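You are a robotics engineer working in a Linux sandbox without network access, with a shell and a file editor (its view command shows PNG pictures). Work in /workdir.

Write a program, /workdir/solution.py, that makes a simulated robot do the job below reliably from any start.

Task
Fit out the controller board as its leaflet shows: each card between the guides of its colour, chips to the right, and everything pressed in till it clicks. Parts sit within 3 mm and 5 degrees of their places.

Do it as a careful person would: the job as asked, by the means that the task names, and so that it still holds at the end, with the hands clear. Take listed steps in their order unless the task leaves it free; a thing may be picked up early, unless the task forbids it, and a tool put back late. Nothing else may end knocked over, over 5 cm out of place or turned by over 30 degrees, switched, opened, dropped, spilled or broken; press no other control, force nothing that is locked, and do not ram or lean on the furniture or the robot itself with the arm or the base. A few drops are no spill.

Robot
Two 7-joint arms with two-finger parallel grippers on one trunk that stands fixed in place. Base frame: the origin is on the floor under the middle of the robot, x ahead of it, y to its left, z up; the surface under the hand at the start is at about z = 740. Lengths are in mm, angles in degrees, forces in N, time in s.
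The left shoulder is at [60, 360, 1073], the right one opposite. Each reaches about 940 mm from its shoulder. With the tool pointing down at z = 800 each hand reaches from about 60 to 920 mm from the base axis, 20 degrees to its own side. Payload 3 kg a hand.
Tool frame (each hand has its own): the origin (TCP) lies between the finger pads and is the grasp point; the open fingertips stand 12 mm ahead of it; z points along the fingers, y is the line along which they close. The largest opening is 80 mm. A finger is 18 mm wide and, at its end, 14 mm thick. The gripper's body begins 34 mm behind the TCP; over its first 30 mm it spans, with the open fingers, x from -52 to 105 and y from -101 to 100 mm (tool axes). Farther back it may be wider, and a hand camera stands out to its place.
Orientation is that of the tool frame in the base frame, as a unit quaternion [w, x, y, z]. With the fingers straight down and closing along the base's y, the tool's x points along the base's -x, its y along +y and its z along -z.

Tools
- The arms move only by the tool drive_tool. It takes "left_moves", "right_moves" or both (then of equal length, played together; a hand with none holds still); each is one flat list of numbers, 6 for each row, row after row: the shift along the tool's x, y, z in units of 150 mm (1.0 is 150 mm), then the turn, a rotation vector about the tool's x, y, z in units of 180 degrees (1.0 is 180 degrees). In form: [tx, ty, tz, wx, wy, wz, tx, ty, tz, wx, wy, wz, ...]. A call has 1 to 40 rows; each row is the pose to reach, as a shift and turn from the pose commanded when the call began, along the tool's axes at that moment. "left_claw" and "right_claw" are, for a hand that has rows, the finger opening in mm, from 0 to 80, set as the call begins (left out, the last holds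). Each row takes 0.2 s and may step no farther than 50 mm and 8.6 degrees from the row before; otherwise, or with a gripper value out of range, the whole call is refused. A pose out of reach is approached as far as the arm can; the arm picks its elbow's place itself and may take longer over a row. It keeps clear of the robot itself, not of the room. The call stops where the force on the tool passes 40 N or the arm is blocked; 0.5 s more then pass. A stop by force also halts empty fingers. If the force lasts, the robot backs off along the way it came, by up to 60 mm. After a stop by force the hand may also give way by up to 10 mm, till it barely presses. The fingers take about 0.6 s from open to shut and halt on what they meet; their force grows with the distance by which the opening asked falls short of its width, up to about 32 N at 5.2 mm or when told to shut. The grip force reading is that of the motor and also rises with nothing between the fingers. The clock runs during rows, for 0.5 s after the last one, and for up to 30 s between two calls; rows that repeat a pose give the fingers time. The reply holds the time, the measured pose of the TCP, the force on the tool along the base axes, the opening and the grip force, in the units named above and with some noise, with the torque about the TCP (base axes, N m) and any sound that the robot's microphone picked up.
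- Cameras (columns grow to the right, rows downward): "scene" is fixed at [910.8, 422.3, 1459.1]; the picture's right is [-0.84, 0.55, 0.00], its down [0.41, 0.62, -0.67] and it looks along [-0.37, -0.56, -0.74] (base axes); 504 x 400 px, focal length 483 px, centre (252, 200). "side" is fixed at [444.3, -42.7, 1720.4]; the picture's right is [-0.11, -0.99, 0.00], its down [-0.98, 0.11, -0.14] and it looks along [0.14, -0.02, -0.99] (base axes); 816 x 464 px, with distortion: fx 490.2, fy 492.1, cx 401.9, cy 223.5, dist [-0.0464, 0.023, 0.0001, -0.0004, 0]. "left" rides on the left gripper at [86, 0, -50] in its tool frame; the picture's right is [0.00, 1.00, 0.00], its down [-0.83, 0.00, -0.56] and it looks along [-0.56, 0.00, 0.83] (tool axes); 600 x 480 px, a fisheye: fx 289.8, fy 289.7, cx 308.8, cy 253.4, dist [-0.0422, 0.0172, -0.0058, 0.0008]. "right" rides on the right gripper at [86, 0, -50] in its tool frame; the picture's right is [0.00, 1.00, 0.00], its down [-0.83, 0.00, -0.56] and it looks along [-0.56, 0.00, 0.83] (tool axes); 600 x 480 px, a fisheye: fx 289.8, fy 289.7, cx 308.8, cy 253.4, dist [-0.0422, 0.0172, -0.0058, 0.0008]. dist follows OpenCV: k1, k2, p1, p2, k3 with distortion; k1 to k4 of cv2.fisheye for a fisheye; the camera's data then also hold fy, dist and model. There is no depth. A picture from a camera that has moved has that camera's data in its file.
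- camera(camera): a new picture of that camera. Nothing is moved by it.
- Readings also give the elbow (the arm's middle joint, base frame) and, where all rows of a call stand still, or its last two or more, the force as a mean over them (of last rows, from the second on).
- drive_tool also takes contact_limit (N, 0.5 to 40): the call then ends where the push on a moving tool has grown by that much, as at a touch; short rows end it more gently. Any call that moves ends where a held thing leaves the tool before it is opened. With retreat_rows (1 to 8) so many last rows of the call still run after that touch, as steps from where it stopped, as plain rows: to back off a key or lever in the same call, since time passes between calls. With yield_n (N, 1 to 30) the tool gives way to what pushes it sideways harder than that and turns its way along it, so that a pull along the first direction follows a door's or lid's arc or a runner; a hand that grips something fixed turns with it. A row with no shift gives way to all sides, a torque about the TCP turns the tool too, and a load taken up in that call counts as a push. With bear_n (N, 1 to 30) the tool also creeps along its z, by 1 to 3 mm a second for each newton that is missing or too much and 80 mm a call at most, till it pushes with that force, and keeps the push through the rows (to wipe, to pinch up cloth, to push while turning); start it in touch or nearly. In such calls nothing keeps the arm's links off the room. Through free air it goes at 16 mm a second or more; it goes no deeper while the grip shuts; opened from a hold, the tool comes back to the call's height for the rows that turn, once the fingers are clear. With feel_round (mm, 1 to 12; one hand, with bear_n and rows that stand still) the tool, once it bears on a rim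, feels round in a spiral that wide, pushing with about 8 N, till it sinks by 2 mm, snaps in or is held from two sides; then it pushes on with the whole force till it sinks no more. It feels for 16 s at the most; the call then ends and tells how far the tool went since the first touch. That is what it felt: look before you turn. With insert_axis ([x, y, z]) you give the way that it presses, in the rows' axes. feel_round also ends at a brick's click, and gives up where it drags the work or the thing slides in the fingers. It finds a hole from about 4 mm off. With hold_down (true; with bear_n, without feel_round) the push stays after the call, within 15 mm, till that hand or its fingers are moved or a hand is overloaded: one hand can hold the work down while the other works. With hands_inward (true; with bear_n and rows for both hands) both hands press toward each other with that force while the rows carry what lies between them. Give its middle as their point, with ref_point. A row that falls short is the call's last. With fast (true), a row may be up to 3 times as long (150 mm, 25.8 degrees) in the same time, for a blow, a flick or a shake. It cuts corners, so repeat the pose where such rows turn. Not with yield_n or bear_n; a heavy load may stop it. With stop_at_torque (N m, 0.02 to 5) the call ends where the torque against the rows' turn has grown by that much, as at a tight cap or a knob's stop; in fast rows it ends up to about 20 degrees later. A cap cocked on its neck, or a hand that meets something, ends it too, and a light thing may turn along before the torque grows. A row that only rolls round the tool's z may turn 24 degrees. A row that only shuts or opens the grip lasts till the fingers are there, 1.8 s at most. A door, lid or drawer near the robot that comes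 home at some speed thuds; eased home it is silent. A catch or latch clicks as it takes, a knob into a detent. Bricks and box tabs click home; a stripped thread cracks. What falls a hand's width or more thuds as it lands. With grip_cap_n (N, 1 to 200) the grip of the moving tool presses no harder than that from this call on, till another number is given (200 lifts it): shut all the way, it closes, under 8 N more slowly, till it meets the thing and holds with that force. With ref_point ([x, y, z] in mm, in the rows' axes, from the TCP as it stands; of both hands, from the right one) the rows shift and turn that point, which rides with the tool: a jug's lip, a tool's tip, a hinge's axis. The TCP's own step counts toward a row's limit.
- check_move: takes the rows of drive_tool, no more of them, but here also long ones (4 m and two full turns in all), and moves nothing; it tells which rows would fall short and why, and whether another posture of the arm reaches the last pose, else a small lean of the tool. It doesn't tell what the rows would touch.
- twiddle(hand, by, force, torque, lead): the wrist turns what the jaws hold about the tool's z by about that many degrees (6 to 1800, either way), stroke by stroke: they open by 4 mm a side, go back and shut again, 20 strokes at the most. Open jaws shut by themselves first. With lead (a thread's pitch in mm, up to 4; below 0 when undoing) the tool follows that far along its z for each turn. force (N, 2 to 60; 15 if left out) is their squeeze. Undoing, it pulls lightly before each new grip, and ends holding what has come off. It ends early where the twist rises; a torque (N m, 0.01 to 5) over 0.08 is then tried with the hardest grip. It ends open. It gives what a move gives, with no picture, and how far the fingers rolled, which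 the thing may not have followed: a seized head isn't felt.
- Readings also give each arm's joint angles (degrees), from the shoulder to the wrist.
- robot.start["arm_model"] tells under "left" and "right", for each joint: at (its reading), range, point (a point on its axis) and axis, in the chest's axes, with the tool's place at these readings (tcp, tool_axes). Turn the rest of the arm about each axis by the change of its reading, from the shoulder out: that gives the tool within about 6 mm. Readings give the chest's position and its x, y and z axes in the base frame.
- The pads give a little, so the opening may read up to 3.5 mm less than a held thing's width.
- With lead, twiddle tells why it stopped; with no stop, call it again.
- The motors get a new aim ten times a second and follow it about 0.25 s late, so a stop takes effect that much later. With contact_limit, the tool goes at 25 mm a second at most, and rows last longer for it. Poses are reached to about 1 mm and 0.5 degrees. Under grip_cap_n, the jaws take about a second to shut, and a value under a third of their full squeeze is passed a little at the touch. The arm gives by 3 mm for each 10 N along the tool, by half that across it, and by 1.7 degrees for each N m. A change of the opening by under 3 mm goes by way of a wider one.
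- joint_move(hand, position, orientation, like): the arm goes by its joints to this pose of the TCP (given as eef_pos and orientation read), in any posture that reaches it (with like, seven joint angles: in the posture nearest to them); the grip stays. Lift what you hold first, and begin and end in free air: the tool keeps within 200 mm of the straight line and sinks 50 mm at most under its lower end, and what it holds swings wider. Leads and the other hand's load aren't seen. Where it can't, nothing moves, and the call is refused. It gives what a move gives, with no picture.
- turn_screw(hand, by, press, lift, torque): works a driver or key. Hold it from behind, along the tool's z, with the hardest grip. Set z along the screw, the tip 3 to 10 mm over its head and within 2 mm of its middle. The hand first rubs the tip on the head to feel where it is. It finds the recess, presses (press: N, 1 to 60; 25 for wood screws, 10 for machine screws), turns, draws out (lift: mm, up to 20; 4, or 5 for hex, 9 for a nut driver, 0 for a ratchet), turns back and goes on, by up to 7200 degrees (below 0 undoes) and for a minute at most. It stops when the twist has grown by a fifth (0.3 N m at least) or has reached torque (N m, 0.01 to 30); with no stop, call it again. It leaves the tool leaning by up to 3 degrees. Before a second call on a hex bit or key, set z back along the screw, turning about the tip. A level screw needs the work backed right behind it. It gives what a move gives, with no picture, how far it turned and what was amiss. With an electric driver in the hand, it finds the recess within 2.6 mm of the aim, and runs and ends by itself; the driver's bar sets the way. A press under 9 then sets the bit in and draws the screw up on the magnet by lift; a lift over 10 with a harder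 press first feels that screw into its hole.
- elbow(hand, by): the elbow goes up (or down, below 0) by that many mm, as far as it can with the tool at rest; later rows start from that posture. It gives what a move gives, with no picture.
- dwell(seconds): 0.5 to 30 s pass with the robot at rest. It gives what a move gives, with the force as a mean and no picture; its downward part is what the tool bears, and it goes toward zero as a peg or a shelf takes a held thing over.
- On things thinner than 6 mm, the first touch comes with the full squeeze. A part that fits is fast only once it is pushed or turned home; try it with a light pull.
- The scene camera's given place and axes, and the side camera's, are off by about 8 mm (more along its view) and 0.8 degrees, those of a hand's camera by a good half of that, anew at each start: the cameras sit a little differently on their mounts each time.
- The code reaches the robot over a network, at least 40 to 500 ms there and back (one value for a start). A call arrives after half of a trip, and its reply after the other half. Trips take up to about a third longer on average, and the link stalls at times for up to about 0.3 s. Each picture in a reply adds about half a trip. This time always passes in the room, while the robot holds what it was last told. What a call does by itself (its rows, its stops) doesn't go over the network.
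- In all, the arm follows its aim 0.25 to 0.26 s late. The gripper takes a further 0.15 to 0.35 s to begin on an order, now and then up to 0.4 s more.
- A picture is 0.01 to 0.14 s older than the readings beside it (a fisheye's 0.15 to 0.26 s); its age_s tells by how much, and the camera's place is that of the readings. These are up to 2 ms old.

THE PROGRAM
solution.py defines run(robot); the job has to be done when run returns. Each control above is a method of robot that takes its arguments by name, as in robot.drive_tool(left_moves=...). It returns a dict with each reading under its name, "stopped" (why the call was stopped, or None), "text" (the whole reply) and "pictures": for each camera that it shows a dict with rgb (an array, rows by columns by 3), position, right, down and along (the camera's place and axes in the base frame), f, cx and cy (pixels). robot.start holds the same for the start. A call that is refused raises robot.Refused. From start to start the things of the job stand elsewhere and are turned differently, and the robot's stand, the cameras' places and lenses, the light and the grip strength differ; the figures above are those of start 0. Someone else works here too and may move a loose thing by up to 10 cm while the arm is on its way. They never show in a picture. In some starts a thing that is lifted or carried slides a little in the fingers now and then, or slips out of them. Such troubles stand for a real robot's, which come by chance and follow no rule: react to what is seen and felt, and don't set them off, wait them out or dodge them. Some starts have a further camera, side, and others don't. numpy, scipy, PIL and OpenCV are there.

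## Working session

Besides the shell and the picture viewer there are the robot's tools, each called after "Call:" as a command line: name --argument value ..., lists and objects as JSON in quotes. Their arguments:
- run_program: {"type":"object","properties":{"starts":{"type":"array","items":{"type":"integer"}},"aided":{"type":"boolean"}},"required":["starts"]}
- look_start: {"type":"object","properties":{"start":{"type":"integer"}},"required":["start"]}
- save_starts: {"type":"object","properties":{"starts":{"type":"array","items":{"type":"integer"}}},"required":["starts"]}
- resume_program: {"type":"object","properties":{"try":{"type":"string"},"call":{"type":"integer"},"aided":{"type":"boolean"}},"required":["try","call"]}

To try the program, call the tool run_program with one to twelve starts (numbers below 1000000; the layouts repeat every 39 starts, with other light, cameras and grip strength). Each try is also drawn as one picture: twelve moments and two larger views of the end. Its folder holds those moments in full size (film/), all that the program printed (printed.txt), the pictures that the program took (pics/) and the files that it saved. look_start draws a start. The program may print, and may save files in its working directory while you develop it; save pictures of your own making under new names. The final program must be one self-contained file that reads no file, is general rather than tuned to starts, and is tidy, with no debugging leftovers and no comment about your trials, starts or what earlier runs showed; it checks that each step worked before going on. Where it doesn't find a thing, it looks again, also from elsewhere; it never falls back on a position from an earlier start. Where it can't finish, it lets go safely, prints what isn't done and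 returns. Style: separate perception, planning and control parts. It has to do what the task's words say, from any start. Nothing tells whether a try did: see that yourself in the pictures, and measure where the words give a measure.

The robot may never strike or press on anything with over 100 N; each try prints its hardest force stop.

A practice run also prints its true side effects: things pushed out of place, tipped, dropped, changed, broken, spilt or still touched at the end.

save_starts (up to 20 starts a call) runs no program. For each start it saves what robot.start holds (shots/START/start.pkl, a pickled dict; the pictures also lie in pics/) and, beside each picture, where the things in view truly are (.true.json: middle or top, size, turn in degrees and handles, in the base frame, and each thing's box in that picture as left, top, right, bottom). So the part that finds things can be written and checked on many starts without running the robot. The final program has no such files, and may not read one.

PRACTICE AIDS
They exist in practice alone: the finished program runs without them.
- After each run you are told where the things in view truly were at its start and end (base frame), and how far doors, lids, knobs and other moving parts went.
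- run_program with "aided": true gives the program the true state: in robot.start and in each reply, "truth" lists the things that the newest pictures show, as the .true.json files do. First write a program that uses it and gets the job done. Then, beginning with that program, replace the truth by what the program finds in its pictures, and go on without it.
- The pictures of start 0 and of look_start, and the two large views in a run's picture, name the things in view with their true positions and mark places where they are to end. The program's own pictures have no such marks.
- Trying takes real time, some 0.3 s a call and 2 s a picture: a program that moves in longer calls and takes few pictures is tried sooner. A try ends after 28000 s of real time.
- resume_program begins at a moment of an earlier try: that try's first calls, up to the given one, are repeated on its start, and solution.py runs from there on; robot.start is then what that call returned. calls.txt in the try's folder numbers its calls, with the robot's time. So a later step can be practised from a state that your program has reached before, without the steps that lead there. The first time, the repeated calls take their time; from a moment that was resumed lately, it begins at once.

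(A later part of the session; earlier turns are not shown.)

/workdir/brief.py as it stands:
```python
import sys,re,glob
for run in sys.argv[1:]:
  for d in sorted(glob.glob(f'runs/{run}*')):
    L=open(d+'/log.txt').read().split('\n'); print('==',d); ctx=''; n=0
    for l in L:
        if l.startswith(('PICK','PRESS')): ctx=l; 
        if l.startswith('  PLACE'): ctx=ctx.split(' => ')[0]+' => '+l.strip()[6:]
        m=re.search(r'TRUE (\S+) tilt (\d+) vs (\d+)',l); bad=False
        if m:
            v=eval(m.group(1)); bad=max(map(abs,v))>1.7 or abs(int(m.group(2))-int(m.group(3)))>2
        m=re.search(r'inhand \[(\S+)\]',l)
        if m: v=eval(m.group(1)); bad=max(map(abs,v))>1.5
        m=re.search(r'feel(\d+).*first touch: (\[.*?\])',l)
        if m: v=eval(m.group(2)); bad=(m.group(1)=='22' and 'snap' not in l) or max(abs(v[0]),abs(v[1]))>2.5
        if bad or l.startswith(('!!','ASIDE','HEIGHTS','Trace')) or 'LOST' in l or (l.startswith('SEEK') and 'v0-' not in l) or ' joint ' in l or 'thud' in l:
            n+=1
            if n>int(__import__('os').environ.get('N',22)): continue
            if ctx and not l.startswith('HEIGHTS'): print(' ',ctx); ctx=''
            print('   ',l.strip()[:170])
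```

Call:
run_program --starts '[527,528,530,531,532,533,536,538,539,540,541,542]' --aided true

```text
start 527: the program ran to its end; ended at 636 s after 386 calls; force stops 0; side effects: none; picture: runs/022_start527/film.png
truly, at the start (base frame, mm): white circuit card middle [558.0, 128.0, 787.0], turned -100.0 degrees; red circuit card middle [545.0, 55.0, 787.0], turned -100.0 degrees; yellow circuit card middle [570.0, 197.0, 787.0], turned -100.0 degrees; green circuit card middle [551.0, 91.0, 787.0], turned -100.0 degrees; blue circuit card middle [564.0, 162.0, 787.0], turned -100.0 degrees; relay middle [431.0, 6.0, 762.0], turned 167.0 degrees; blade fuse middle [590.0, -342.0, 744.0], turned -129.0 degrees; relay middle [496.0, -158.0, 762.0], turned -165.0 degrees; blade fuse middle [684.0, -306.0, 744.0], turned 50.0 degrees; green loop plug middle [550.0, -2.0, 759.0], turned -123.0 degrees; orange loop plug middle [727.0, -230.0, 759.0], turned 99.0 degrees; capacitor middle [647.0, -380.0, 763.0], turned -94.0 degrees; memory cell middle [636.0, -229.0, 757.0], turned 31.0 degrees; card stand middle [558.0, 130.0, 753.0], turned -100.0 degrees; parts block middle [575.0, -118.0, 747.0], turned -90.0 degrees
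truly, at the end (base frame, mm): white circuit card middle [738.0, 135.0, 797.0], turned -90.0 degrees; red circuit card middle [738.0, 97.0, 797.0], turned -90.0 degrees; yellow circuit card middle [738.0, 61.0, 797.0], turned -90.0 degrees; green circuit card middle [738.0, 25.0, 797.0], turned -90.0 degrees; blue circuit card middle [738.0, -11.0, 797.0], turned -90.0 degrees; relay middle [763.0, -58.0, 777.0], turned 90.0 degrees; blade fuse middle [714.0, -58.0, 770.0], turned -90.0 degrees; relay middle [763.0, -104.0, 777.0], turned 90.0 degrees; blade fuse middle [714.0, -105.0, 770.0], turned 90.0 degrees; green loop plug middle [665.0, -50.0, 774.0], turned -90.0 degrees; orange loop plug middle [665.0, -107.0, 774.0], turned 90.0 degrees; capacitor middle [760.0, -153.0, 776.0], turned 61.0 degrees; memory cell middle [695.0, -153.0, 770.0], turned -79.0 degrees; force sensor middle [585.0, 525.0, 752.0], turned -90.0 degrees; stop button middle [665.0, 520.0, 752.0], turned -90.0 degrees; parts block middle [576.0, -119.0, 747.0], turned -90.0 degrees
All parts have clicked home.
cpu 135 sim 636 calls 386

start 528: the program ran to its end; ended at 812 s after 431 calls; force stops 0; side effects: none; picture: runs/022_start528/film.png
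truly, at the start (base frame, mm): white circuit card middle [554.0, 36.0, 787.0], turned -90.0 degrees; red circuit card middle [554.0, -37.0, 787.0], turned -90.0 degrees; yellow circuit card middle [553.0, 107.0, 787.0], turned -90.0 degrees; green circuit card middle [554.0, -1.0, 787.0], turned -90.0 degrees; blue circuit card middle [554.0, 71.0, 787.0], turned -90.0 degrees; relay middle [632.0, -346.0, 762.0], turned 169.0 degrees; blade fuse middle [567.0, -106.0, 744.0], turned -158.0 degrees; relay middle [746.0, -383.0, 762.0], turned -123.0 degrees; blade fuse middle [616.0, -98.0, 745.0], turned 23.0 degrees; green loop plug middle [883.0, -398.0, 759.0], turned 9.0 degrees; orange loop plug middle [534.0, -341.0, 759.0], turned 167.0 degrees; capacitor middle [707.0, -483.0, 763.0], turned -170.0 degrees; memory cell middle [474.0, -150.0, 757.0], turned 115.0 degrees; card stand middle [554.0, 38.0, 753.0], turned -90.0 degrees; stop button middle [665.0, 420.0, 752.0], turned -90.0 degrees; parts block middle [575.0, -218.0, 747.0], turned -90.0 degrees
truly, at the end (base frame, mm): white circuit card middle [738.0, 35.0, 797.0], turned -90.0 degrees; red circuit card middle [738.0, -3.0, 797.0], turned -90.0 degrees; yellow circuit card middle [738.0, -39.0, 797.0], turned -90.0 degrees; green circuit card middle [738.0, -75.0, 797.0], turned -90.0 degrees; blue circuit card middle [738.0, -111.0, 797.0], turned -90.0 degrees; relay middle [763.0, -205.0, 777.0], turned 90.0 degrees; blade fuse middle [714.0, -205.0, 770.0], turned 90.0 degrees; relay middle [763.0, -158.0, 777.0], turned 90.0 degrees; blade fuse middle [714.0, -158.0, 770.0], turned -90.0 degrees; green loop plug middle [665.0, -151.0, 775.0], turned 90.0 degrees; orange loop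 plug middle [665.0, -208.0, 774.0], turned -90.0 degrees; capacitor middle [760.0, -252.0, 776.0], turned 92.0 degrees; memory cell middle [695.0, -253.0, 770.0], turned -6.0 degrees; force sensor middle [585.0, 425.0, 752.0], turned -90.0 degrees; parts block middle [575.0, -219.0, 747.0], turned -90.0 degrees; stop button middle [665.0, 420.0, 752.0], turned -90.0 degrees
Trying again, as the fingers did not close on the capacitor as expected.
Trying again, as something is no longer where it was.
All parts have clicked home.
cpu 144 sim 812 calls 431

start 530: the program ran to its end; ended at 645 s after 387 calls; force stops 0; side effects: none; picture: runs/022_start530/film.png
truly, at the start (base frame, mm): white circuit card middle [567.0, 124.0, 787.0], turned -91.0 degrees; red circuit card middle [566.0, 51.0, 787.0], turned -91.0 degrees; yellow circuit card middle [568.0, 195.0, 787.0], turned -91.0 degrees; green circuit card middle [567.0, 87.0, 787.0], turned -91.0 degrees; blue circuit card middle [568.0, 159.0, 787.0], turned -91.0 degrees; relay middle [441.0, 46.0, 762.0], turned 36.0 degrees; blade fuse middle [690.0, -351.0, 744.0], turned -61.0 degrees; relay middle [415.0, -47.0, 762.0], turned 139.0 degrees; blade fuse middle [398.0, -162.0, 744.0], turned -69.0 degrees; green loop plug middle [467.0, -52.0, 759.0], turned 124.0 degrees; orange loop plug middle [502.0, 5.0, 759.0], turned -6.0 degrees; capacitor middle [650.0, -273.0, 763.0], turned -174.0 degrees; memory cell middle [866.0, -229.0, 757.0], turned -56.0 degrees; card stand middle [567.0, 126.0, 753.0], turned -91.0 degrees; parts block middle [575.0, -118.0, 747.0], turned -90.0 degrees; controller leaflet middle [937.0, 26.0, 873.0], turned -89.0 degrees
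truly, at the end (base frame, mm): white circuit card middle [738.0, 135.0, 797.0], turned -90.0 degrees; red circuit card middle [738.0, 97.0, 797.0], turned -90.0 degrees; yellow circuit card middle [738.0, 61.0, 797.0], turned -90.0 degrees; green circuit card middle [738.0, 25.0, 797.0], turned -90.0 degrees; blue circuit card middle [738.0, -11.0, 797.0], turned -90.0 degrees; relay middle [763.0, -58.0, 777.0], turned -90.0 degrees; blade fuse middle [714.0, -58.0, 770.0], turned 90.0 degrees; relay middle [763.0, -105.0, 777.0], turned 90.0 degrees; blade fuse middle [714.0, -105.0, 770.0], turned 90.0 degrees; green loop plug middle [665.0, -50.0, 774.0], turned 90.0 degrees; orange loop plug middle [665.0, -108.0, 774.0], turned -90.0 degrees; capacitor middle [760.0, -153.0, 776.0], turned -38.0 degrees; memory cell middle [695.0, -153.0, 770.0], turned 18.0 degrees; force sensor middle [585.0, 525.0, 752.0], turned -90.0 degrees; stop button middle [665.0, 520.0, 752.0], turned -90.0 degrees; parts block middle [575.0, -118.0, 747.0], turned -90.0 degrees
Trying again, as the fingers did not close on the fuse as expected.
All parts have clicked home.
cpu 131 sim 645 calls 387

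start 531: the program ran to its end; ended at 739 s after 401 calls; force stops 0; side effects: none; picture: runs/022_start531/film.png
truly, at the start (base frame, mm): white circuit card middle [524.0, -16.0, 787.0], turned -76.0 degrees; red circuit card middle [541.0, -88.0, 787.0], turned -76.0 degrees; yellow circuit card middle [507.0, 52.0, 787.0], turned -76.0 degrees; green circuit card middle [532.0, -53.0, 787.0], turned -76.0 degrees; blue circuit card middle [516.0, 17.0, 787.0], turned -76.0 degrees; relay middle [705.0, -364.0, 762.0], turned 35.0 degrees; blade fuse middle [482.0, -215.0, 744.0], turned -6.0 degrees; relay middle [507.0, -426.0, 762.0], turned 135.0 degrees; blade fuse middle [652.0, -334.0, 744.0], turned 13.0 degrees; green loop plug middle [755.0, -339.0, 759.0], turned -23.0 degrees; orange loop plug middle [867.0, -351.0, 759.0], turned -113.0 degrees; capacitor middle [800.0, -460.0, 763.0], turned 111.0 degrees; memory cell middle [477.0, -314.0, 757.0], turned 97.0 degrees; card stand middle [523.0, -14.0, 753.0], turned -76.0 degrees; parts block middle [575.0, -219.0, 747.0], turned -90.0 degrees
truly, at the end (base frame, mm): white circuit card middle [738.0, 34.0, 797.0], turned -90.0 degrees; red circuit card middle [738.0, -3.0, 797.0], turned -90.0 degrees; yellow circuit card middle [738.0, -39.0, 797.0], turned -90.0 degrees; green circuit card middle [738.0, -75.0, 797.0], turned -90.0 degrees; blue circuit card middle [738.0, -111.0, 797.0], turned -90.0 degrees; relay middle [763.0, -158.0, 777.0], turned -90.0 degrees; blade fuse middle [714.0, -158.0, 770.0], turned -90.0 degrees; relay middle [763.0, -205.0, 777.0], turned -90.0 degrees; blade fuse middle [714.0, -205.0, 770.0], turned -90.0 degrees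; green loop plug middle [664.0, -150.0, 774.0], turned -90.0 degrees; orange loop plug middle [665.0, -208.0, 774.0], turned -90.0 degrees; capacitor middle [760.0, -253.0, 776.0], turned 178.0 degrees; memory cell middle [695.0, -253.0, 770.0], turned 18.0 degrees; force sensor middle [585.0, 425.0, 752.0], turned -90.0 degrees; parts block middle [573.0, -214.0, 747.0], turned -90.0 degrees; stop button middle [665.0, 420.0, 752.0], turned -90.0 degrees
All parts have clicked home.
cpu 139 sim 739 calls 401

start 532: the program ran to its end; ended at 690 s after 392 calls; force stops 0; side effects: none; picture: runs/022_start532/film.png
truly, at the start (base frame, mm): white circuit card middle [555.0, 152.0, 787.0], turned -93.0 degrees; red circuit card middle [551.0, 79.0, 787.0], turned -93.0 degrees; yellow circuit card middle [559.0, 223.0, 787.0], turned -93.0 degrees; green circuit card middle [553.0, 115.0, 787.0], turned -93.0 degrees; blue circuit card middle [557.0, 187.0, 787.0], turned -93.0 degrees; relay middle [572.0, 16.0, 762.0], turned -41.0 degrees; blade fuse middle [445.0, -35.0, 744.0], turned -68.0 degrees; relay middle [447.0, -129.0, 762.0], turned -176.0 degrees; blade fuse middle [743.0, -267.0, 744.0], turned 27.0 degrees; green loop plug middle [738.0, -372.0, 759.0], turned -29.0 degrees; orange loop plug middle [690.0, -378.0, 759.0], turned 105.0 degrees; capacitor middle [872.0, -284.0, 763.0], turned 64.0 degrees; memory cell middle [514.0, -171.0, 757.0], turned 105.0 degrees; card stand middle [555.0, 154.0, 753.0], turned -93.0 degrees; parts block middle [575.0, -118.0, 747.0], turned -90.0 degrees; force sensor middle [585.0, 525.0, 752.0], turned -90.0 degrees
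truly, at the end (base frame, mm): white circuit card middle [738.0, 135.0, 797.0], turned -90.0 degrees; red circuit card middle [738.0, 97.0, 797.0], turned -90.0 degrees; yellow circuit card middle [738.0, 61.0, 797.0], turned -90.0 degrees; green circuit card middle [738.0, 25.0, 797.0], turned -90.0 degrees; blue circuit card middle [738.0, -11.0, 797.0], turned -90.0 degrees; relay middle [763.0, -58.0, 777.0], turned -90.0 degrees; blade fuse middle [714.0, -58.0, 770.0], turned -90.0 degrees; relay middle [763.0, -105.0, 777.0], turned 90.0 degrees; blade fuse middle [714.0, -105.0, 770.0], turned 90.0 degrees; green loop plug middle [665.0, -50.0, 774.0], turned -90.0 degrees; orange loop plug middle [665.0, -107.0, 774.0], turned -90.0 degrees; capacitor middle [760.0, -153.0, 776.0], turned 114.0 degrees; memory cell middle [695.0, -153.0, 770.0], turned 33.0 degrees; force sensor middle [585.0, 525.0, 752.0], turned -90.0 degrees; stop button middle [665.0, 520.0, 752.0], turned -90.0 degrees; parts block middle [575.0, -116.0, 747.0], turned -90.0 degrees
Trying again, as the fingers did not close on the fuse as expected.
All parts have clicked home.
cpu 126 sim 690 calls 392

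start 533: the program ran to its end; ended at 688 s after 397 calls; force stops 0; side effects: none; picture: runs/022_start533/film.png
truly, at the start (base frame, mm): white circuit card middle [544.0, 146.0, 787.0], turned -112.0 degrees; red circuit card middle [517.0, 78.0, 787.0], turned -112.0 degrees; yellow circuit card middle [571.0, 211.0, 787.0], turned -112.0 degrees; green circuit card middle [530.0, 111.0, 787.0], turned -112.0 degrees; blue circuit card middle [557.0, 178.0, 787.0], turned -112.0 degrees; relay middle [712.0, -263.0, 762.0], turned 54.0 degrees; blade fuse middle [680.0, -200.0, 747.0], turned 90.0 degrees; relay middle [755.0, -333.0, 762.0], turned -148.0 degrees; blade fuse middle [522.0, -319.0, 744.0], turned 98.0 degrees; green loop plug middle [514.0, -230.0, 759.0], turned 133.0 degrees; orange loop plug middle [480.0, -124.0, 759.0], turned 138.0 degrees; capacitor middle [767.0, -269.0, 763.0], turned -43.0 degrees; memory cell middle [626.0, -120.0, 757.0], turned 76.0 degrees; card stand middle [545.0, 148.0, 753.0], turned -112.0 degrees; parts block middle [575.0, -118.0, 747.0], turned -90.0 degrees; controller leaflet middle [936.0, -7.0, 873.0], turned -92.0 degrees
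truly, at the end (base frame, mm): white circuit card middle [738.0, 135.0, 797.0], turned -90.0 degrees; red circuit card middle [738.0, 97.0, 797.0], turned -90.0 degrees; yellow circuit card middle [738.0, 61.0, 797.0], turned -90.0 degrees; green circuit card middle [738.0, 25.0, 797.0], turned -90.0 degrees; blue circuit card middle [738.0, -11.0, 797.0], turned -90.0 degrees; relay middle [763.0, -105.0, 777.0], turned 90.0 degrees; blade fuse middle [714.0, -105.0, 770.0], turned 90.0 degrees; relay middle [763.0, -58.0, 777.0], turned 90.0 degrees; blade fuse middle [714.0, -58.0, 770.0], turned -90.0 degrees; green loop plug middle [665.0, -50.0, 774.0], turned 90.0 degrees; orange loop plug middle [665.0, -108.0, 774.0], turned 91.0 degrees; capacitor middle [760.0, -153.0, 776.0], turned -136.0 degrees; memory cell middle [695.0, -153.0, 770.0], turned -149.0 degrees; force sensor middle [585.0, 525.0, 752.0], turned -90.0 degrees; stop button middle [665.0, 520.0, 752.0], turned -90.0 degrees; parts block middle [575.0, -118.0, 747.0], turned -90.0 degrees
All parts have clicked home.
cpu 129 sim 688 calls 397

start 536: the program ran to its end; ended at 771 s after 447 calls; force stops 0; side effects: none; picture: runs/022_start536/film.png
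truly, at the start (base frame, mm): white circuit card middle [571.0, 143.0, 787.0], turned -89.0 degrees; red circuit card middle [572.0, 69.0, 787.0], turned -89.0 degrees; yellow circuit card middle [570.0, 213.0, 787.0], turned -89.0 degrees; green circuit card middle [572.0, 105.0, 787.0], turned -89.0 degrees; blue circuit card middle [571.0, 177.0, 787.0], turned -89.0 degrees; relay middle [575.0, -303.0, 762.0], turned 157.0 degrees; blade fuse middle [415.0, -72.0, 744.0], turned -43.0 degrees; relay middle [453.0, 33.0, 762.0], turned 23.0 degrees; blade fuse middle [618.0, -28.0, 746.0], turned 0.0 degrees; green loop plug middle [751.0, -305.0, 759.0], turned -66.0 degrees; orange loop plug middle [867.0, -292.0, 759.0], turned -140.0 degrees; capacitor middle [432.0, -163.0, 763.0], turned -165.0 degrees; memory cell middle [500.0, -39.0, 757.0], turned 90.0 degrees; card stand middle [571.0, 145.0, 753.0], turned -89.0 degrees; parts block middle [575.0, -118.0, 747.0], turned -90.0 degrees; stop button middle [665.0, 520.0, 752.0], turned -90.0 degrees
truly, at the end (base frame, mm): white circuit card middle [738.0, 135.0, 797.0], turned -90.0 degrees; red circuit card middle [738.0, 97.0, 797.0], turned -90.0 degrees; yellow circuit card middle [738.0, 61.0, 797.0], turned -90.0 degrees; green circuit card middle [738.0, 25.0, 797.0], turned -90.0 degrees; blue circuit card middle [738.0, -11.0, 797.0], turned -90.0 degrees; relay middle [763.0, -57.0, 777.0], turned 90.0 degrees; blade fuse middle [714.0, -58.0, 770.0], turned -90.0 degrees; relay middle [763.0, -104.0, 777.0], turned -90.0 degrees; blade fuse middle [714.0, -105.0, 770.0], turned -90.0 degrees; green loop plug middle [665.0, -49.0, 774.0], turned 90.0 degrees; orange loop plug middle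 [665.0, -108.0, 774.0], turned -90.0 degrees; capacitor middle [760.0, -153.0, 776.0], turned 95.0 degrees; memory cell middle [695.0, -153.0, 770.0], turned 33.0 degrees; force sensor middle [585.0, 525.0, 752.0], turned -90.0 degrees; stop button middle [665.0, 520.0, 752.0], turned -90.0 degrees; parts block middle [573.0, -129.0, 747.0], turned -92.0 degrees
Trying again, as the relay is caught on something.
Trying again, as something is no longer where it was.
All parts have clicked home.
cpu 127 sim 771 calls 446

start 538: the program ran to its end; ended at 681 s after 400 calls; force stops 0; side effects: none; picture: runs/022_start538/film.png
truly, at the start (base frame, mm): white circuit card middle [508.0, 97.0, 787.0], turned -95.0 degrees; red circuit card middle [501.0, 24.0, 787.0], turned -95.0 degrees; yellow circuit card middle [514.0, 167.0, 787.0], turned -95.0 degrees; green circuit card middle [504.0, 59.0, 787.0], turned -95.0 degrees; blue circuit card middle [511.0, 131.0, 787.0], turned -95.0 degrees; relay middle [656.0, -240.0, 762.0], turned 158.0 degrees; blade fuse middle [614.0, 44.0, 744.0], turned 2.0 degrees; relay middle [653.0, -315.0, 762.0], turned 174.0 degrees; blade fuse middle [471.0, -188.0, 744.0], turned -43.0 degrees; green loop plug middle [549.0, -247.0, 759.0], turned -61.0 degrees; orange loop plug middle [420.0, -58.0, 759.0], turned -5.0 degrees; capacitor middle [821.0, -293.0, 763.0], turned 157.0 degrees; memory cell middle [743.0, -245.0, 757.0], turned -61.0 degrees; card stand middle [508.0, 99.0, 753.0], turned -95.0 degrees; parts block middle [575.0, -118.0, 747.0], turned -90.0 degrees
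truly, at the end (base frame, mm): white circuit card middle [738.0, 135.0, 797.0], turned -90.0 degrees; red circuit card middle [738.0, 97.0, 797.0], turned -90.0 degrees; yellow circuit card middle [738.0, 61.0, 797.0], turned -90.0 degrees; green circuit card middle [738.0, 25.0, 797.0], turned -90.0 degrees; blue circuit card middle [738.0, -11.0, 797.0], turned -90.0 degrees; relay middle [763.0, -58.0, 777.0], turned -90.0 degrees; blade fuse middle [714.0, -58.0, 770.0], turned -90.0 degrees; relay middle [763.0, -105.0, 777.0], turned 90.0 degrees; blade fuse middle [714.0, -105.0, 770.0], turned 90.0 degrees; green loop plug middle [665.0, -49.0, 774.0], turned -89.0 degrees; orange loop plug middle [665.0, -108.0, 774.0], turned -90.0 degrees; capacitor middle [760.0, -153.0, 776.0], turned -135.0 degrees; memory cell middle [695.0, -153.0, 770.0], turned 154.0 degrees; force sensor middle [585.0, 525.0, 752.0], turned -90.0 degrees; stop button middle [665.0, 520.0, 752.0], turned -90.0 degrees; parts block middle [575.0, -118.0, 747.0], turned -90.0 degrees
All parts have clicked home.
cpu 124 sim 680 calls 400

start 539: the program ran to its end; ended at 645 s after 385 calls; force stops 0; side effects: none; picture: runs/022_start539/film.png
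truly, at the start (base frame, mm): white circuit card middle [629.0, 79.0, 787.0], turned -92.0 degrees; red circuit card middle [627.0, 6.0, 787.0], turned -92.0 degrees; yellow circuit card middle [631.0, 150.0, 787.0], turned -92.0 degrees; green circuit card middle [628.0, 42.0, 787.0], turned -92.0 degrees; blue circuit card middle [630.0, 114.0, 787.0], turned -92.0 degrees; relay middle [536.0, -110.0, 762.0], turned 13.0 degrees; blade fuse middle [738.0, -359.0, 744.0], turned -176.0 degrees; relay middle [564.0, -57.0, 762.0], turned -84.0 degrees; blade fuse middle [838.0, -353.0, 744.0], turned 87.0 degrees; green loop plug middle [473.0, -256.0, 759.0], turned 18.0 degrees; orange loop plug middle [886.0, -344.0, 759.0], turned 119.0 degrees; capacitor middle [648.0, -344.0, 763.0], turned 51.0 degrees; memory cell middle [579.0, -343.0, 757.0], turned 167.0 degrees; parts block middle [625.0, -218.0, 747.0], turned -90.0 degrees; card stand middle [629.0, 81.0, 753.0], turned -92.0 degrees
truly, at the end (base frame, mm): white circuit card middle [788.0, 35.0, 797.0], turned -90.0 degrees; red circuit card middle [788.0, -3.0, 797.0], turned -90.0 degrees; yellow circuit card middle [788.0, -39.0, 797.0], turned -90.0 degrees; green circuit card middle [788.0, -75.0, 797.0], turned -90.0 degrees; blue circuit card middle [788.0, -111.0, 797.0], turned -90.0 degrees; relay middle [813.0, -204.0, 777.0], turned -90.0 degrees; blade fuse middle [764.0, -158.0, 770.0], turned -90.0 degrees; relay middle [813.0, -157.0, 777.0], turned -90.0 degrees; blade fuse middle [764.0, -205.0, 770.0], turned -90.0 degrees; green loop plug middle [715.0, -150.0, 774.0], turned -90.0 degrees; orange loop plug middle [715.0, -207.0, 774.0], turned 90.0 degrees; capacitor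 middle [810.0, -252.0, 776.0], turned -54.0 degrees; memory cell middle [745.0, -253.0, 770.0], turned 102.0 degrees; force sensor middle [635.0, 425.0, 752.0], turned -90.0 degrees; parts block middle [625.0, -217.0, 747.0], turned -90.0 degrees; stop button middle [715.0, 420.0, 752.0], turned -90.0 degrees
All parts have clicked home.
cpu 120 sim 645 calls 385

start 540: the program ran to its end; ended at 746 s after 385 calls; force stops 0; side effects: none; picture: runs/022_start540/film.png
truly, at the start (base frame, mm): white circuit card middle [574.0, 32.0, 787.0], turned -93.0 degrees; red circuit card middle [570.0, -42.0, 787.0], turned -93.0 degrees; yellow circuit card middle [577.0, 102.0, 787.0], turned -93.0 degrees; green circuit card middle [572.0, -6.0, 787.0], turned -93.0 degrees; blue circuit card middle [575.0, 66.0, 787.0], turned -93.0 degrees; relay middle [707.0, 209.0, 762.0], turned 178.0 degrees; blade fuse middle [499.0, -185.0, 744.0], turned -82.0 degrees; relay middle [466.0, -52.0, 762.0], turned -7.0 degrees; blade fuse middle [630.0, -394.0, 744.0], turned 155.0 degrees; green loop plug middle [568.0, -327.0, 759.0], turned 11.0 degrees; orange loop plug middle [571.0, -376.0, 759.0], turned 159.0 degrees; capacitor middle [753.0, -377.0, 763.0], turned -27.0 degrees; memory cell middle [710.0, -436.0, 757.0], turned -130.0 degrees; card stand middle [574.0, 34.0, 753.0], turned -93.0 degrees; parts block middle [575.0, -168.0, 747.0], turned -90.0 degrees
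truly, at the end (base frame, mm): white circuit card middle [738.0, 85.0, 797.0], turned -90.0 degrees; red circuit card middle [738.0, 47.0, 797.0], turned -90.0 degrees; yellow circuit card middle [738.0, 11.0, 797.0], turned -90.0 degrees; green circuit card middle [738.0, -25.0, 797.0], turned -90.0 degrees; blue circuit card middle [738.0, -61.0, 797.0], turned -90.0 degrees; relay middle [763.0, -155.0, 777.0], turned -90.0 degrees; blade fuse middle [714.0, -108.0, 770.0], turned -90.0 degrees; relay middle [763.0, -107.0, 777.0], turned -90.0 degrees; blade fuse middle [714.0, -155.0, 770.0], turned -90.0 degrees; green loop plug middle [665.0, -100.0, 774.0], turned -90.0 degrees; orange loop plug middle [665.0, -157.0, 774.0], turned -90.0 degrees; capacitor middle [760.0, -203.0, 776.0], turned 84.0 degrees; memory cell middle [695.0, -203.0, 770.0], turned -156.0 degrees; force sensor middle [585.0, 475.0, 752.0], turned -90.0 degrees; stop button middle [665.0, 470.0, 752.0], turned -90.0 degrees; parts block middle [575.0, -168.0, 747.0], turned -90.0 degrees
Trying again, as the fingers did not close on the fuse as expected.
All parts have clicked home.
cpu 125 sim 746 calls 385

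start 541: the program ran to its end; ended at 824 s after 476 calls; force stops 0; side effects: none; picture: runs/022_start541/film.png
truly, at the start (base frame, mm): white circuit card middle [540.0, 124.0, 787.0], turned -86.0 degrees; red circuit card middle [545.0, 50.0, 787.0], turned -86.0 degrees; yellow circuit card middle [535.0, 194.0, 787.0], turned -86.0 degrees; green circuit card middle [542.0, 86.0, 787.0], turned -86.0 degrees; blue circuit card middle [537.0, 158.0, 787.0], turned -86.0 degrees; relay middle [559.0, -246.0, 762.0], turned 125.0 degrees; blade fuse middle [673.0, -380.0, 744.0], turned -178.0 degrees; relay middle [464.0, -137.0, 762.0], turned -6.0 degrees; blade fuse middle [570.0, -4.0, 744.0], turned 59.0 degrees; green loop plug middle [568.0, -296.0, 759.0], turned 14.0 degrees; orange loop plug middle [767.0, -297.0, 759.0], turned 73.0 degrees; capacitor middle [367.0, -175.0, 763.0], turned -177.0 degrees; memory cell middle [710.0, -298.0, 757.0], turned -116.0 degrees; card stand middle [540.0, 126.0, 753.0], turned -86.0 degrees; parts block middle [575.0, -118.0, 747.0], turned -90.0 degrees; controller leaflet middle [939.0, -70.0, 873.0], turned -91.0 degrees
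truly, at the end (base frame, mm): white circuit card middle [738.0, 135.0, 797.0], turned -90.0 degrees; red circuit card middle [738.0, 97.0, 797.0], turned -90.0 degrees; yellow circuit card middle [738.0, 61.0, 797.0], turned -90.0 degrees; green circuit card middle [738.0, 25.0, 797.0], turned -90.0 degrees; blue circuit card middle [738.0, -11.0, 797.0], turned -90.0 degrees; relay middle [763.0, -58.0, 777.0], turned 90.0 degrees; blade fuse middle [714.0, -58.0, 770.0], turned 90.0 degrees; relay middle [763.0, -104.0, 777.0], turned -90.0 degrees; blade fuse middle [714.0, -105.0, 770.0], turned 90.0 degrees; green loop plug middle [665.0, -50.0, 774.0], turned -89.0 degrees; orange loop plug middle [665.0, -107.0, 774.0], turned -90.0 degrees; capacitor middle [760.0, -153.0, 776.0], turned -100.0 degrees; memory cell middle [695.0, -153.0, 770.0], turned 15.0 degrees; force sensor middle [585.0, 525.0, 752.0], turned -90.0 degrees; stop button middle [665.0, 520.0, 752.0], turned -90.0 degrees; parts block middle [575.0, -119.0, 747.0], turned -90.0 degrees
Trying again, as the relay has left the fingers.
All parts have clicked home.
cpu 148 sim 824 calls 476

start 542: the program ran to its end; ended at 709 s after 401 calls; force stops 1, the hardest at 42 N; side effects: none; picture: runs/022_start542/film.png
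truly, at the start (base frame, mm): white circuit card middle [628.0, 133.0, 787.0], turned -74.0 degrees; red circuit card middle [648.0, 62.0, 787.0], turned -74.0 degrees; yellow circuit card middle [608.0, 201.0, 787.0], turned -74.0 degrees; green circuit card middle [638.0, 97.0, 787.0], turned -74.0 degrees; blue circuit card middle [618.0, 166.0, 787.0], turned -74.0 degrees; relay middle [560.0, -182.0, 762.0], turned 166.0 degrees; blade fuse middle [616.0, -238.0, 744.0], turned 134.0 degrees; relay middle [530.0, -60.0, 762.0], turned -74.0 degrees; blade fuse middle [848.0, -238.0, 744.0], turned -31.0 degrees; green loop plug middle [587.0, -19.0, 759.0], turned -167.0 degrees; orange loop plug middle [848.0, -308.0, 759.0], turned -47.0 degrees; capacitor middle [922.0, -319.0, 763.0], turned -150.0 degrees; memory cell middle [639.0, -342.0, 757.0], turned 142.0 degrees; card stand middle [627.0, 135.0, 753.0], turned -74.0 degrees; parts block middle [675.0, -118.0, 747.0], turned -90.0 degrees
truly, at the end (base frame, mm): white circuit card middle [838.0, 135.0, 797.0], turned -90.0 degrees; red circuit card middle [838.0, 97.0, 797.0], turned -90.0 degrees; yellow circuit card middle [838.0, 61.0, 797.0], turned -90.0 degrees; green circuit card middle [838.0, 25.0, 797.0], turned -90.0 degrees; blue circuit card middle [838.0, -11.0, 797.0], turned -90.0 degrees; relay middle [863.0, -58.0, 777.0], turned -90.0 degrees; blade fuse middle [814.0, -58.0, 770.0], turned 90.0 degrees; relay middle [863.0, -105.0, 777.0], turned 90.0 degrees; blade fuse middle [814.0, -105.0, 770.0], turned 90.0 degrees; green loop plug middle [765.0, -50.0, 774.0], turned 90.0 degrees; orange loop plug middle [765.0, -108.0, 774.0], turned -89.0 degrees; capacitor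 middle [860.0, -153.0, 776.0], turned -101.0 degrees; memory cell middle [795.0, -153.0, 770.0], turned 46.0 degrees; force sensor middle [685.0, 525.0, 752.0], turned -90.0 degrees
Trying again, as the right arm has no free way.
All parts have clicked home.
cpu 119 sim 709 calls 401
```

```bash
cd /workdir; N=20 python brief.py 022_ | grep -v HEIGHTS | cut -c1-200
```

```text
== runs/022_start527
== runs/022_start528
  PICK #199 capacitor [706.9,-484.2,763.] right w30 open44 tilt5 cost4.6
    !! #208 the fingers did not close on the capacitor as expected
    SEEK v31-34 [('capacitor', '[618.,-495.2,763.] up1.00')] lost []
  PICK #260 fuse [380.,10.,744.5] right w29 open43 tilt50 cost21.5
    v39 LOST ['fuse']
    !! #265 something is no longer where it was
    SEEK v40-43 [('fuse', '[376.2,13.6,744.5] up-0.00')] lost []
  PICK #397 green plug [882.5,-399.6,759.5] right w14 open28 tilt25 cost8.7 => #407 home tool[665.,-157.6,786.6] tilt25 rel23
    #413 777s r feel22/3 [664.3,-159.7,786.9] F[1.8,0.6,-1.3] w13.3 first touch: [-0.7, -2.5, -5.4] it sank and bears again, or is held from two sides
== runs/022_start530
  PICK #261 fuse [399.9,-166.2,744.5] right w29 open43 tilt30 cost19.0
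    !! #272 the fingers did not close on the fuse as expected
    SEEK v38-41 [('fuse', '[467.1,-168.9,744.5] up-0.00')] lost []
== runs/022_start531
  PICK #305 fuse [610.,190.,744.5] right w29 open43 tilt30 cost18.4 => #316 slot tool[574.8,-292.5,770.9] tilt60 rel43
    #325 611s r feel3/3 [572.9,-289.2,770.7] F[0.2,-1.4,1.6] w28.4 first touch: [-2.0, 3.8, 0.0]
== runs/022_start532
  PICK #282 fuse [380.,60.,744.5] right w29 open43 tilt30 cost18.8
    !! #292 the fingers did not close on the fuse as expected
    SEEK v40-43 [('fuse', '[417.4,-32.4,744.5] up0.00')] lost []
== runs/022_start533
== runs/022_start536
  PICK #81 yellow card [569.4,213.9,821.4] left w13 open22 tilt3 cost7.9 => #92 home tool[738.,64.,839.5] tilt0 rel19
    v19 TRUE [-1.5,0.7,6.1] tilt 1 vs 0
  PICK #138 relay [575.2,-302.6,767.5] right w28 open42 tilt5 cost5.3
    !! #149 the relay is caught on something
    SEEK v25-28 [('relay', '[575.5,-302.,767.5] up1.00')] lost []
  PICK #290 fuse [620.3,-23.4,745.9] right ROUGH open39 tilt12 cost19.7
    ASIDE
    SEEK v43-46 [('fuse', '[404.1,-89.6,744.5] up-0.00')] lost []
  PICK #320 fuse [404.1,-89.6,744.5] right w29 open43 tilt30 cost19.0 => #333 slot tool[573.2,-191.4,770.1] tilt60 rel43
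    v48 TRUE [-2.8,0.3,0.6] tilt 2 vs 0
    v48 LOST ['block']
    !! #338 something is no longer where it was
    v49 TRUE [-2.6,-0.5,1.] tilt 42 vs 40
    v50 TRUE [-2.8,0.1,0.6] tilt 52 vs 50
    v51 TRUE [-3.9,0.3,4.8] tilt 38 vs 40
    v52 TRUE [-3.8,0.3,4.9] tilt 28 vs 30
    SEEK v49-52 [('block', '[574.5,-127.9,747.5] up1.00')] lost []
   => #351 slot tool[573.2,-167.7,770.1] tilt60 rel43
    !! #351 the right arm refused a move: it found no way there; nothing moved
    !! halving [40.1,24.3,-5.9,119.,-49.3,33.3,-73.9] [-12.7,9.1,19.2,130.,72.,60.6,48.2]
    v53 TRUE [-3.8,0.3,7.5] tilt 5 vs 0
    v53 inhand [1.9,0.,3.3]
   => #357 slot tool[571.9,-205.6,770.1] tilt60 rel43
    v54 TRUE [-6.,0.5,4.] tilt 5 vs 0
    v55 TRUE [-6.,0.6,3.7] tilt 5 vs 0
== runs/022_start538
== runs/022_start539
  PICK #140 relay [562.9,-56.9,767.5] right w28 open42 tilt5 cost5.3 => #150 home tool[812.3,-157.4,797.8] tilt5 rel42
    v25 TRUE [-0.4,0.5,2.4] tilt 1 vs 0
  PICK #216 fuse [732.7,-358.7,744.5] right w29 open43 tilt30 cost19.2 => #228 slot tool[625.,-292.3,770.6] tilt60 rel43
    v33 TRUE [-2.2,0.1,0.9] tilt 2 vs 0
    v34 TRUE [-2.,0.1,1.5] tilt 2 vs 0
== runs/022_start540
  PICK #216 fuse [499.2,-189.3,744.5] right w29 open43 tilt30 cost20.9
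    !! #225 the fingers did not close on the fuse as expected
    SEEK v33-36 [('fuse', '[447.7,-220.7,744.5] up-0.00')] lost []
== runs/022_start541
  PICK #121 blue card [537.6,158.3,821.4] right w13 open27 tilt3 cost5.9 => #133 home tool[738.2,-8.4,836.9] tilt0 rel19
    v23 TRUE [-0.1,-0.6,7.7] tilt 2 vs 0
  PICK #160 relay [464.,-136.9,767.5] right w28 open42 tilt5 cost4.6 => #171 home tool[763.2,-104.,795.3] tilt5 rel42
    #172 298s r joint [763.2,-103.5,890.5] F[0.9,-0.5,1.2] w0.2 heard: thud
    v27 TRUE [-53.9,-0.2,91.] tilt 0 vs 0
    !! #174 the relay has left the fingers
    SEEK v28-31 [('relay', '[703.9,-80.7,768.] up0.05')] lost []
  PICK #189 relay [703.9,-80.7,768.] right w44 open58 tilt12 cost19.1 => #199 table tool[374.5,126.8,755.4] tilt30 rel58
    v33 TRUE [-0.,-5.2,6.9] tilt 91 vs 90
    ASIDE
    SEEK v34-37 [('relay', '[386.,-24.6,754.] up0.00')] lost []
  PICK #371 fuse [420.,-90.,744.5] right w29 open43 tilt30 cost18.8 => #385 slot tool[575.2,-158.4,771.3] tilt60 rel43
    v55 TRUE [1.1,0.5,3.2] tilt 4 vs 0
    v55 inhand [1.7,0.,3.]
   => #391 slot tool[575.2,-161.9,771.3] tilt60 rel43
    v56 TRUE [-0.9,-0.5,-0.5] tilt 4 vs 0
    v57 TRUE [-0.6,0.1,-0.8] tilt 4 vs 0
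== runs/022_start542
  PICK #45 relay [530.5,-60.4,767.5] right w21 open35 tilt35 cost8.3
    !! #47 the right arm has no free way
```

```bash
cd /workdir; f(){ sed -n "/^PICK #$2 /,/^PICK #$3 /p" runs/022_start$1/log.txt | cut -c1-175 | sed 's/the force on the tool changed.*/TOUCH/' | head -${4:-40}; echo; }; f 528 397 999; f 531 305 9999 20; f 536 138 9999 10; f 536 320 9999 50
```

```text
PICK #397 green plug [882.5,-399.6,759.5] right w14 open28 tilt25 cost8.7
    #398 746s r drive [665.5,-207.1,862.7] F[-0.2,-0.8,-0.5] w28.6 
    v57 track green plug [0.1,0.8,0.] [0.,0.,-1.2] g0.74
    #403 754s r grope4 [875.6,-399.8,771.2] F[0.4,0.5,-0.1] w28.6 
    #404 755s r drive [875.5,-399.8,771.6] F[1.1,0.,1.3] w13.2 
    #405 758s r grope2.5 [875.,-399.9,799.5] F[-0.2,-0.2,-0.1] w13.3 
  PLACE #407 home tool[665.,-157.6,786.6] tilt25 rel23
    v58 TRUE [-1.,-0.3,0.2] tilt 0 vs 0
    #412 768s r grope3 [665.,-157.2,794.5] F[-0.7,-0.1,-0.5] w13.3 TOUCH
    #413 777s r feel22/3 [664.3,-159.7,786.9] F[1.8,0.6,-1.3] w13.3 first touch: [-0.7, -2.5, -5.4] it sank and bears again, or is held from two sides
    #414 779s r grope12 [663.5,-160.7,808.4] F[0.3,-0.3,0.2] w13.3 
    #416 782s r grope3 [665.5,-157.2,795.1] F[0.3,-0.3,-0.3] w13.3 TOUCH
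    #417 788s r feel22/4 [665.2,-159.,786.9] F[0.8,-0.5,1.6] w13.3 first touch: [0.0, -1.1, -6.7] heard: snap it sank and bears again, or is held from two sides
    #418 789s r drive [665.1,-158.9,786.7] F[-0.7,-0.5,0.7] w23.3 
HEIGHTS v59 [-0.1,-0.5,-0.,-0.4,-0.1,0.,0.,0.4,0.7,-0.5,-0.1,-0.5,0.8]

PICK #305 fuse [610.,190.,744.5] right w29 open43 tilt30 cost18.4
    #306 562s r drive [609.5,190.6,862.8] F[0.8,-0.3,-1.6] w43.1 
    v41 track fuse [-0.2,0.4,-0.] [-0.,0.1,0.] g0.89
    #312 574s r grope4 [603.9,190.3,755.5] F[0.7,-0.4,-0.3] w43.1 
    #313 575s r drive [603.9,190.4,755.6] F[-0.8,0.6,0.9] w28.4 
    #314 577s r grope2.5 [605.,190.2,783.7] F[-0.3,-1.3,0.] w28.4 
  PLACE #316 slot tool[574.8,-292.5,770.9] tilt60 rel43
    v42 TRUE [-0.3,0.2,-0.4] tilt 0 vs 0
    v42 inhand [-0.,-0.,0.]
    v42 track block [-0.3,-0.5,-0.] [-0.,-0.,-0.1] g0.88
    v43 TRUE [-0.6,0.2,0.] tilt 0 vs 0
    v43 inhand [-0.,-0.,0.]
    #324 592s r grope2.5 [574.8,-293.3,779.5] F[-0.1,0.8,0.6] w28.4 TOUCH
    #325 611s r feel3/3 [572.9,-289.2,770.7] F[0.2,-1.4,1.6] w28.4 first touch: [-2.0, 3.8, 0.0] 
    #326 613s r drive [573.3,-287.8,770.9] F[1.3,0.,-0.3] w43.3 
PICK #328 fuse [574.4,-281.8,765.] right w9 open23 tilt40 cost8.5
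    #329 617s r drive [573.1,-287.8,875.6] F[-0.3,0.7,0.6] w23.2 
    v44 track fuse [-1.3,4.5,-0.] [-0.,0.,2.4] g0.88
    #334 625s r grope4 [580.2,-277.3,778.] F[-0.4,-0.4,-0.4] w23.2 
    #335 626s r drive [580.3,-277.4,778.1] F[-0.7,-0.4,0.1] w8.5 

PICK #138 relay [575.2,-302.6,767.5] right w28 open42 tilt5 cost5.3
    #139 245s r drive [737.7,-7.5,862.] F[0.4,0.4,-0.9] w41.3 
    v24 track relay [0.2,-0.2,-0.] [0.,0.,-0.7] g0.55
    #145 256s r grope4 [575.7,-303.,782.3] F[-0.1,0.3,-1.] w41.3 
    #146 257s r drive [575.7,-302.9,782.2] F[-0.2,0.8,0.] w27.5 
    #147 260s r grope2.5 [575.9,-302.6,808.6] F[-0.1,0.4,-0.3] w0.0 the held thing left the tool; the commanded pose i
    #149 263s r drive [579.5,-303.9,796.5] F[-0.3,-0.8,0.5] w42.1 
!! #149 the relay is caught on something
SEEK v25-28 [('relay', '[575.5,-302.,767.5] up1.00')] lost []
PICK #164 relay [575.5,-302.,767.5] right w28 open42 tilt5 cost5.3

PICK #320 fuse [404.1,-89.6,744.5] right w29 open43 tilt30 cost19.0
    #321 553s r drive [384.3,-70.,893.4] F[0.5,-0.3,0.4] w43.1 
    v47 track fuse [0.3,0.2,-0.] [0.,-0.3,0.] g0.91
    #328 564s r grope4 [403.9,-84.1,755.7] F[0.2,-0.6,0.4] w43.1 
    #329 566s r drive [403.8,-84.2,755.7] F[1.,-0.8,0.1] w28.3 
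    #330 568s r grope2.5 [404.4,-83.5,783.5] F[0.3,-0.2,0.3] w28.3 
  PLACE #333 slot tool[573.2,-191.4,770.1] tilt60 rel43
    v48 TRUE [-2.8,0.3,0.6] tilt 2 vs 0
    v48 inhand [-0.,0.,0.]
    v48 track block [-1.,-10.7,0.] [-0.,-0.,0.] g-1.00
    v48 LOST ['block']
!! #338 something is no longer where it was
    v49 TRUE [-2.6,-0.5,1.] tilt 42 vs 40
    v50 TRUE [-2.8,0.1,0.6] tilt 52 vs 50
    v51 TRUE [-3.9,0.3,4.8] tilt 38 vs 40
    v52 TRUE [-3.8,0.3,4.9] tilt 28 vs 30
SEEK v49-52 [('block', '[574.5,-127.9,747.5] up1.00')] lost []
  PLACE #351 slot tool[573.2,-167.7,770.1] tilt60 rel43
!! #351 the right arm refused a move: it found no way there; nothing moved
!! halving [40.1,24.3,-5.9,119.,-49.3,33.3,-73.9] [-12.7,9.1,19.2,130.,72.,60.6,48.2]
    v53 TRUE [-3.8,0.3,7.5] tilt 5 vs 0
    v53 inhand [1.9,0.,3.3]
  PLACE #357 slot tool[571.9,-205.6,770.1] tilt60 rel43
    v54 TRUE [-6.,0.5,4.] tilt 5 vs 0
    v54 inhand [-0.,0.,0.]
    v54 track block [-0.2,-0.4,-0.] [-0.,-0.,0.] g0.91
    v55 TRUE [-6.,0.6,3.7] tilt 5 vs 0
    v55 inhand [-0.,0.,0.]
    #365 622s r grope2.5 [571.8,-206.6,785.8] F[0.3,0.,0.5] w28.0 TOUCH
    #366 642s r feel3/3 [569.7,-205.,776.7] F[2.,-2.8,2.8] w28.0 first touch: [-2.2, 1.1, -0.3] 
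    #367 643s r drive [569.5,-205.1,776.7] F[-0.3,0.1,-0.8] w42.9 
PICK #369 fuse [572.2,-191.,765.] right w9 open23 tilt50 cost8.3
    #370 648s r drive [569.2,-205.4,874.4] F[0.,0.2,-0.2] w22.8 
    v56 track fuse [-0.8,0.2,-0.] [0.,0.,-0.1] g0.89
    #375 655s r grope4 [580.4,-191.,775.8] F[0.2,-0.1,-0.4] w22.8 
    #376 656s r drive [580.5,-191.4,775.9] F[0.4,0.5,0.4] w8.5 
    #378 660s r grope2.5 [580.4,-191.9,803.3] F[-0.9,-0.3,-0.1] w8.5 
  PLACE #380 home tool[705.2,-104.1,785.9] tilt50 rel18
    v57 TRUE [0.1,-0.2,1.] tilt 0 vs 0
    #388 674s r grope3 [705.3,-104.5,795.7] F[-1.5,-1.3,0.5] w8.4 TOUCH
    #389 679s r feel22/3 [703.7,-105.1,786.] F[-0.3,-1.3,0.3] w8.4 first touch: [-1.4, -0.4, -9.5] heard: snap it sank and bears again, or is held from two sides
    #390 680s r drive [703.5,-104.8,784.9] F[0.2,0.,0.4] w18.4 
PICK #393 orange plug [867.8,-290.9,759.5] right w14 open28 tilt15 cost5.5
    #394 686s r drive [703.4,-104.9,864.7] F[0.8,-0.5,0.8] w28.5 
    v58 track orange plug [-0.2,-0.2,-0.] [0.,-0.,-0.1] g0.73
    #401 696s r grope4 [865.9,-292.9,768.7] F[0.1,-0.1,0.] w28.5 
    #402 698s r drive [865.9,-292.9,768.7] F[0.4,-0.3,-0.5] w13.5 
    #403 700s r grope2.5 [865.7,-293.1,796.5] F[0.2,-0.6,0.7] w13.5 
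  PLACE #405 home tool[665.4,-109.7,783.7] tilt15 rel23
    v59 TRUE [0.2,0.2,-0.5] tilt 0 vs 0
```

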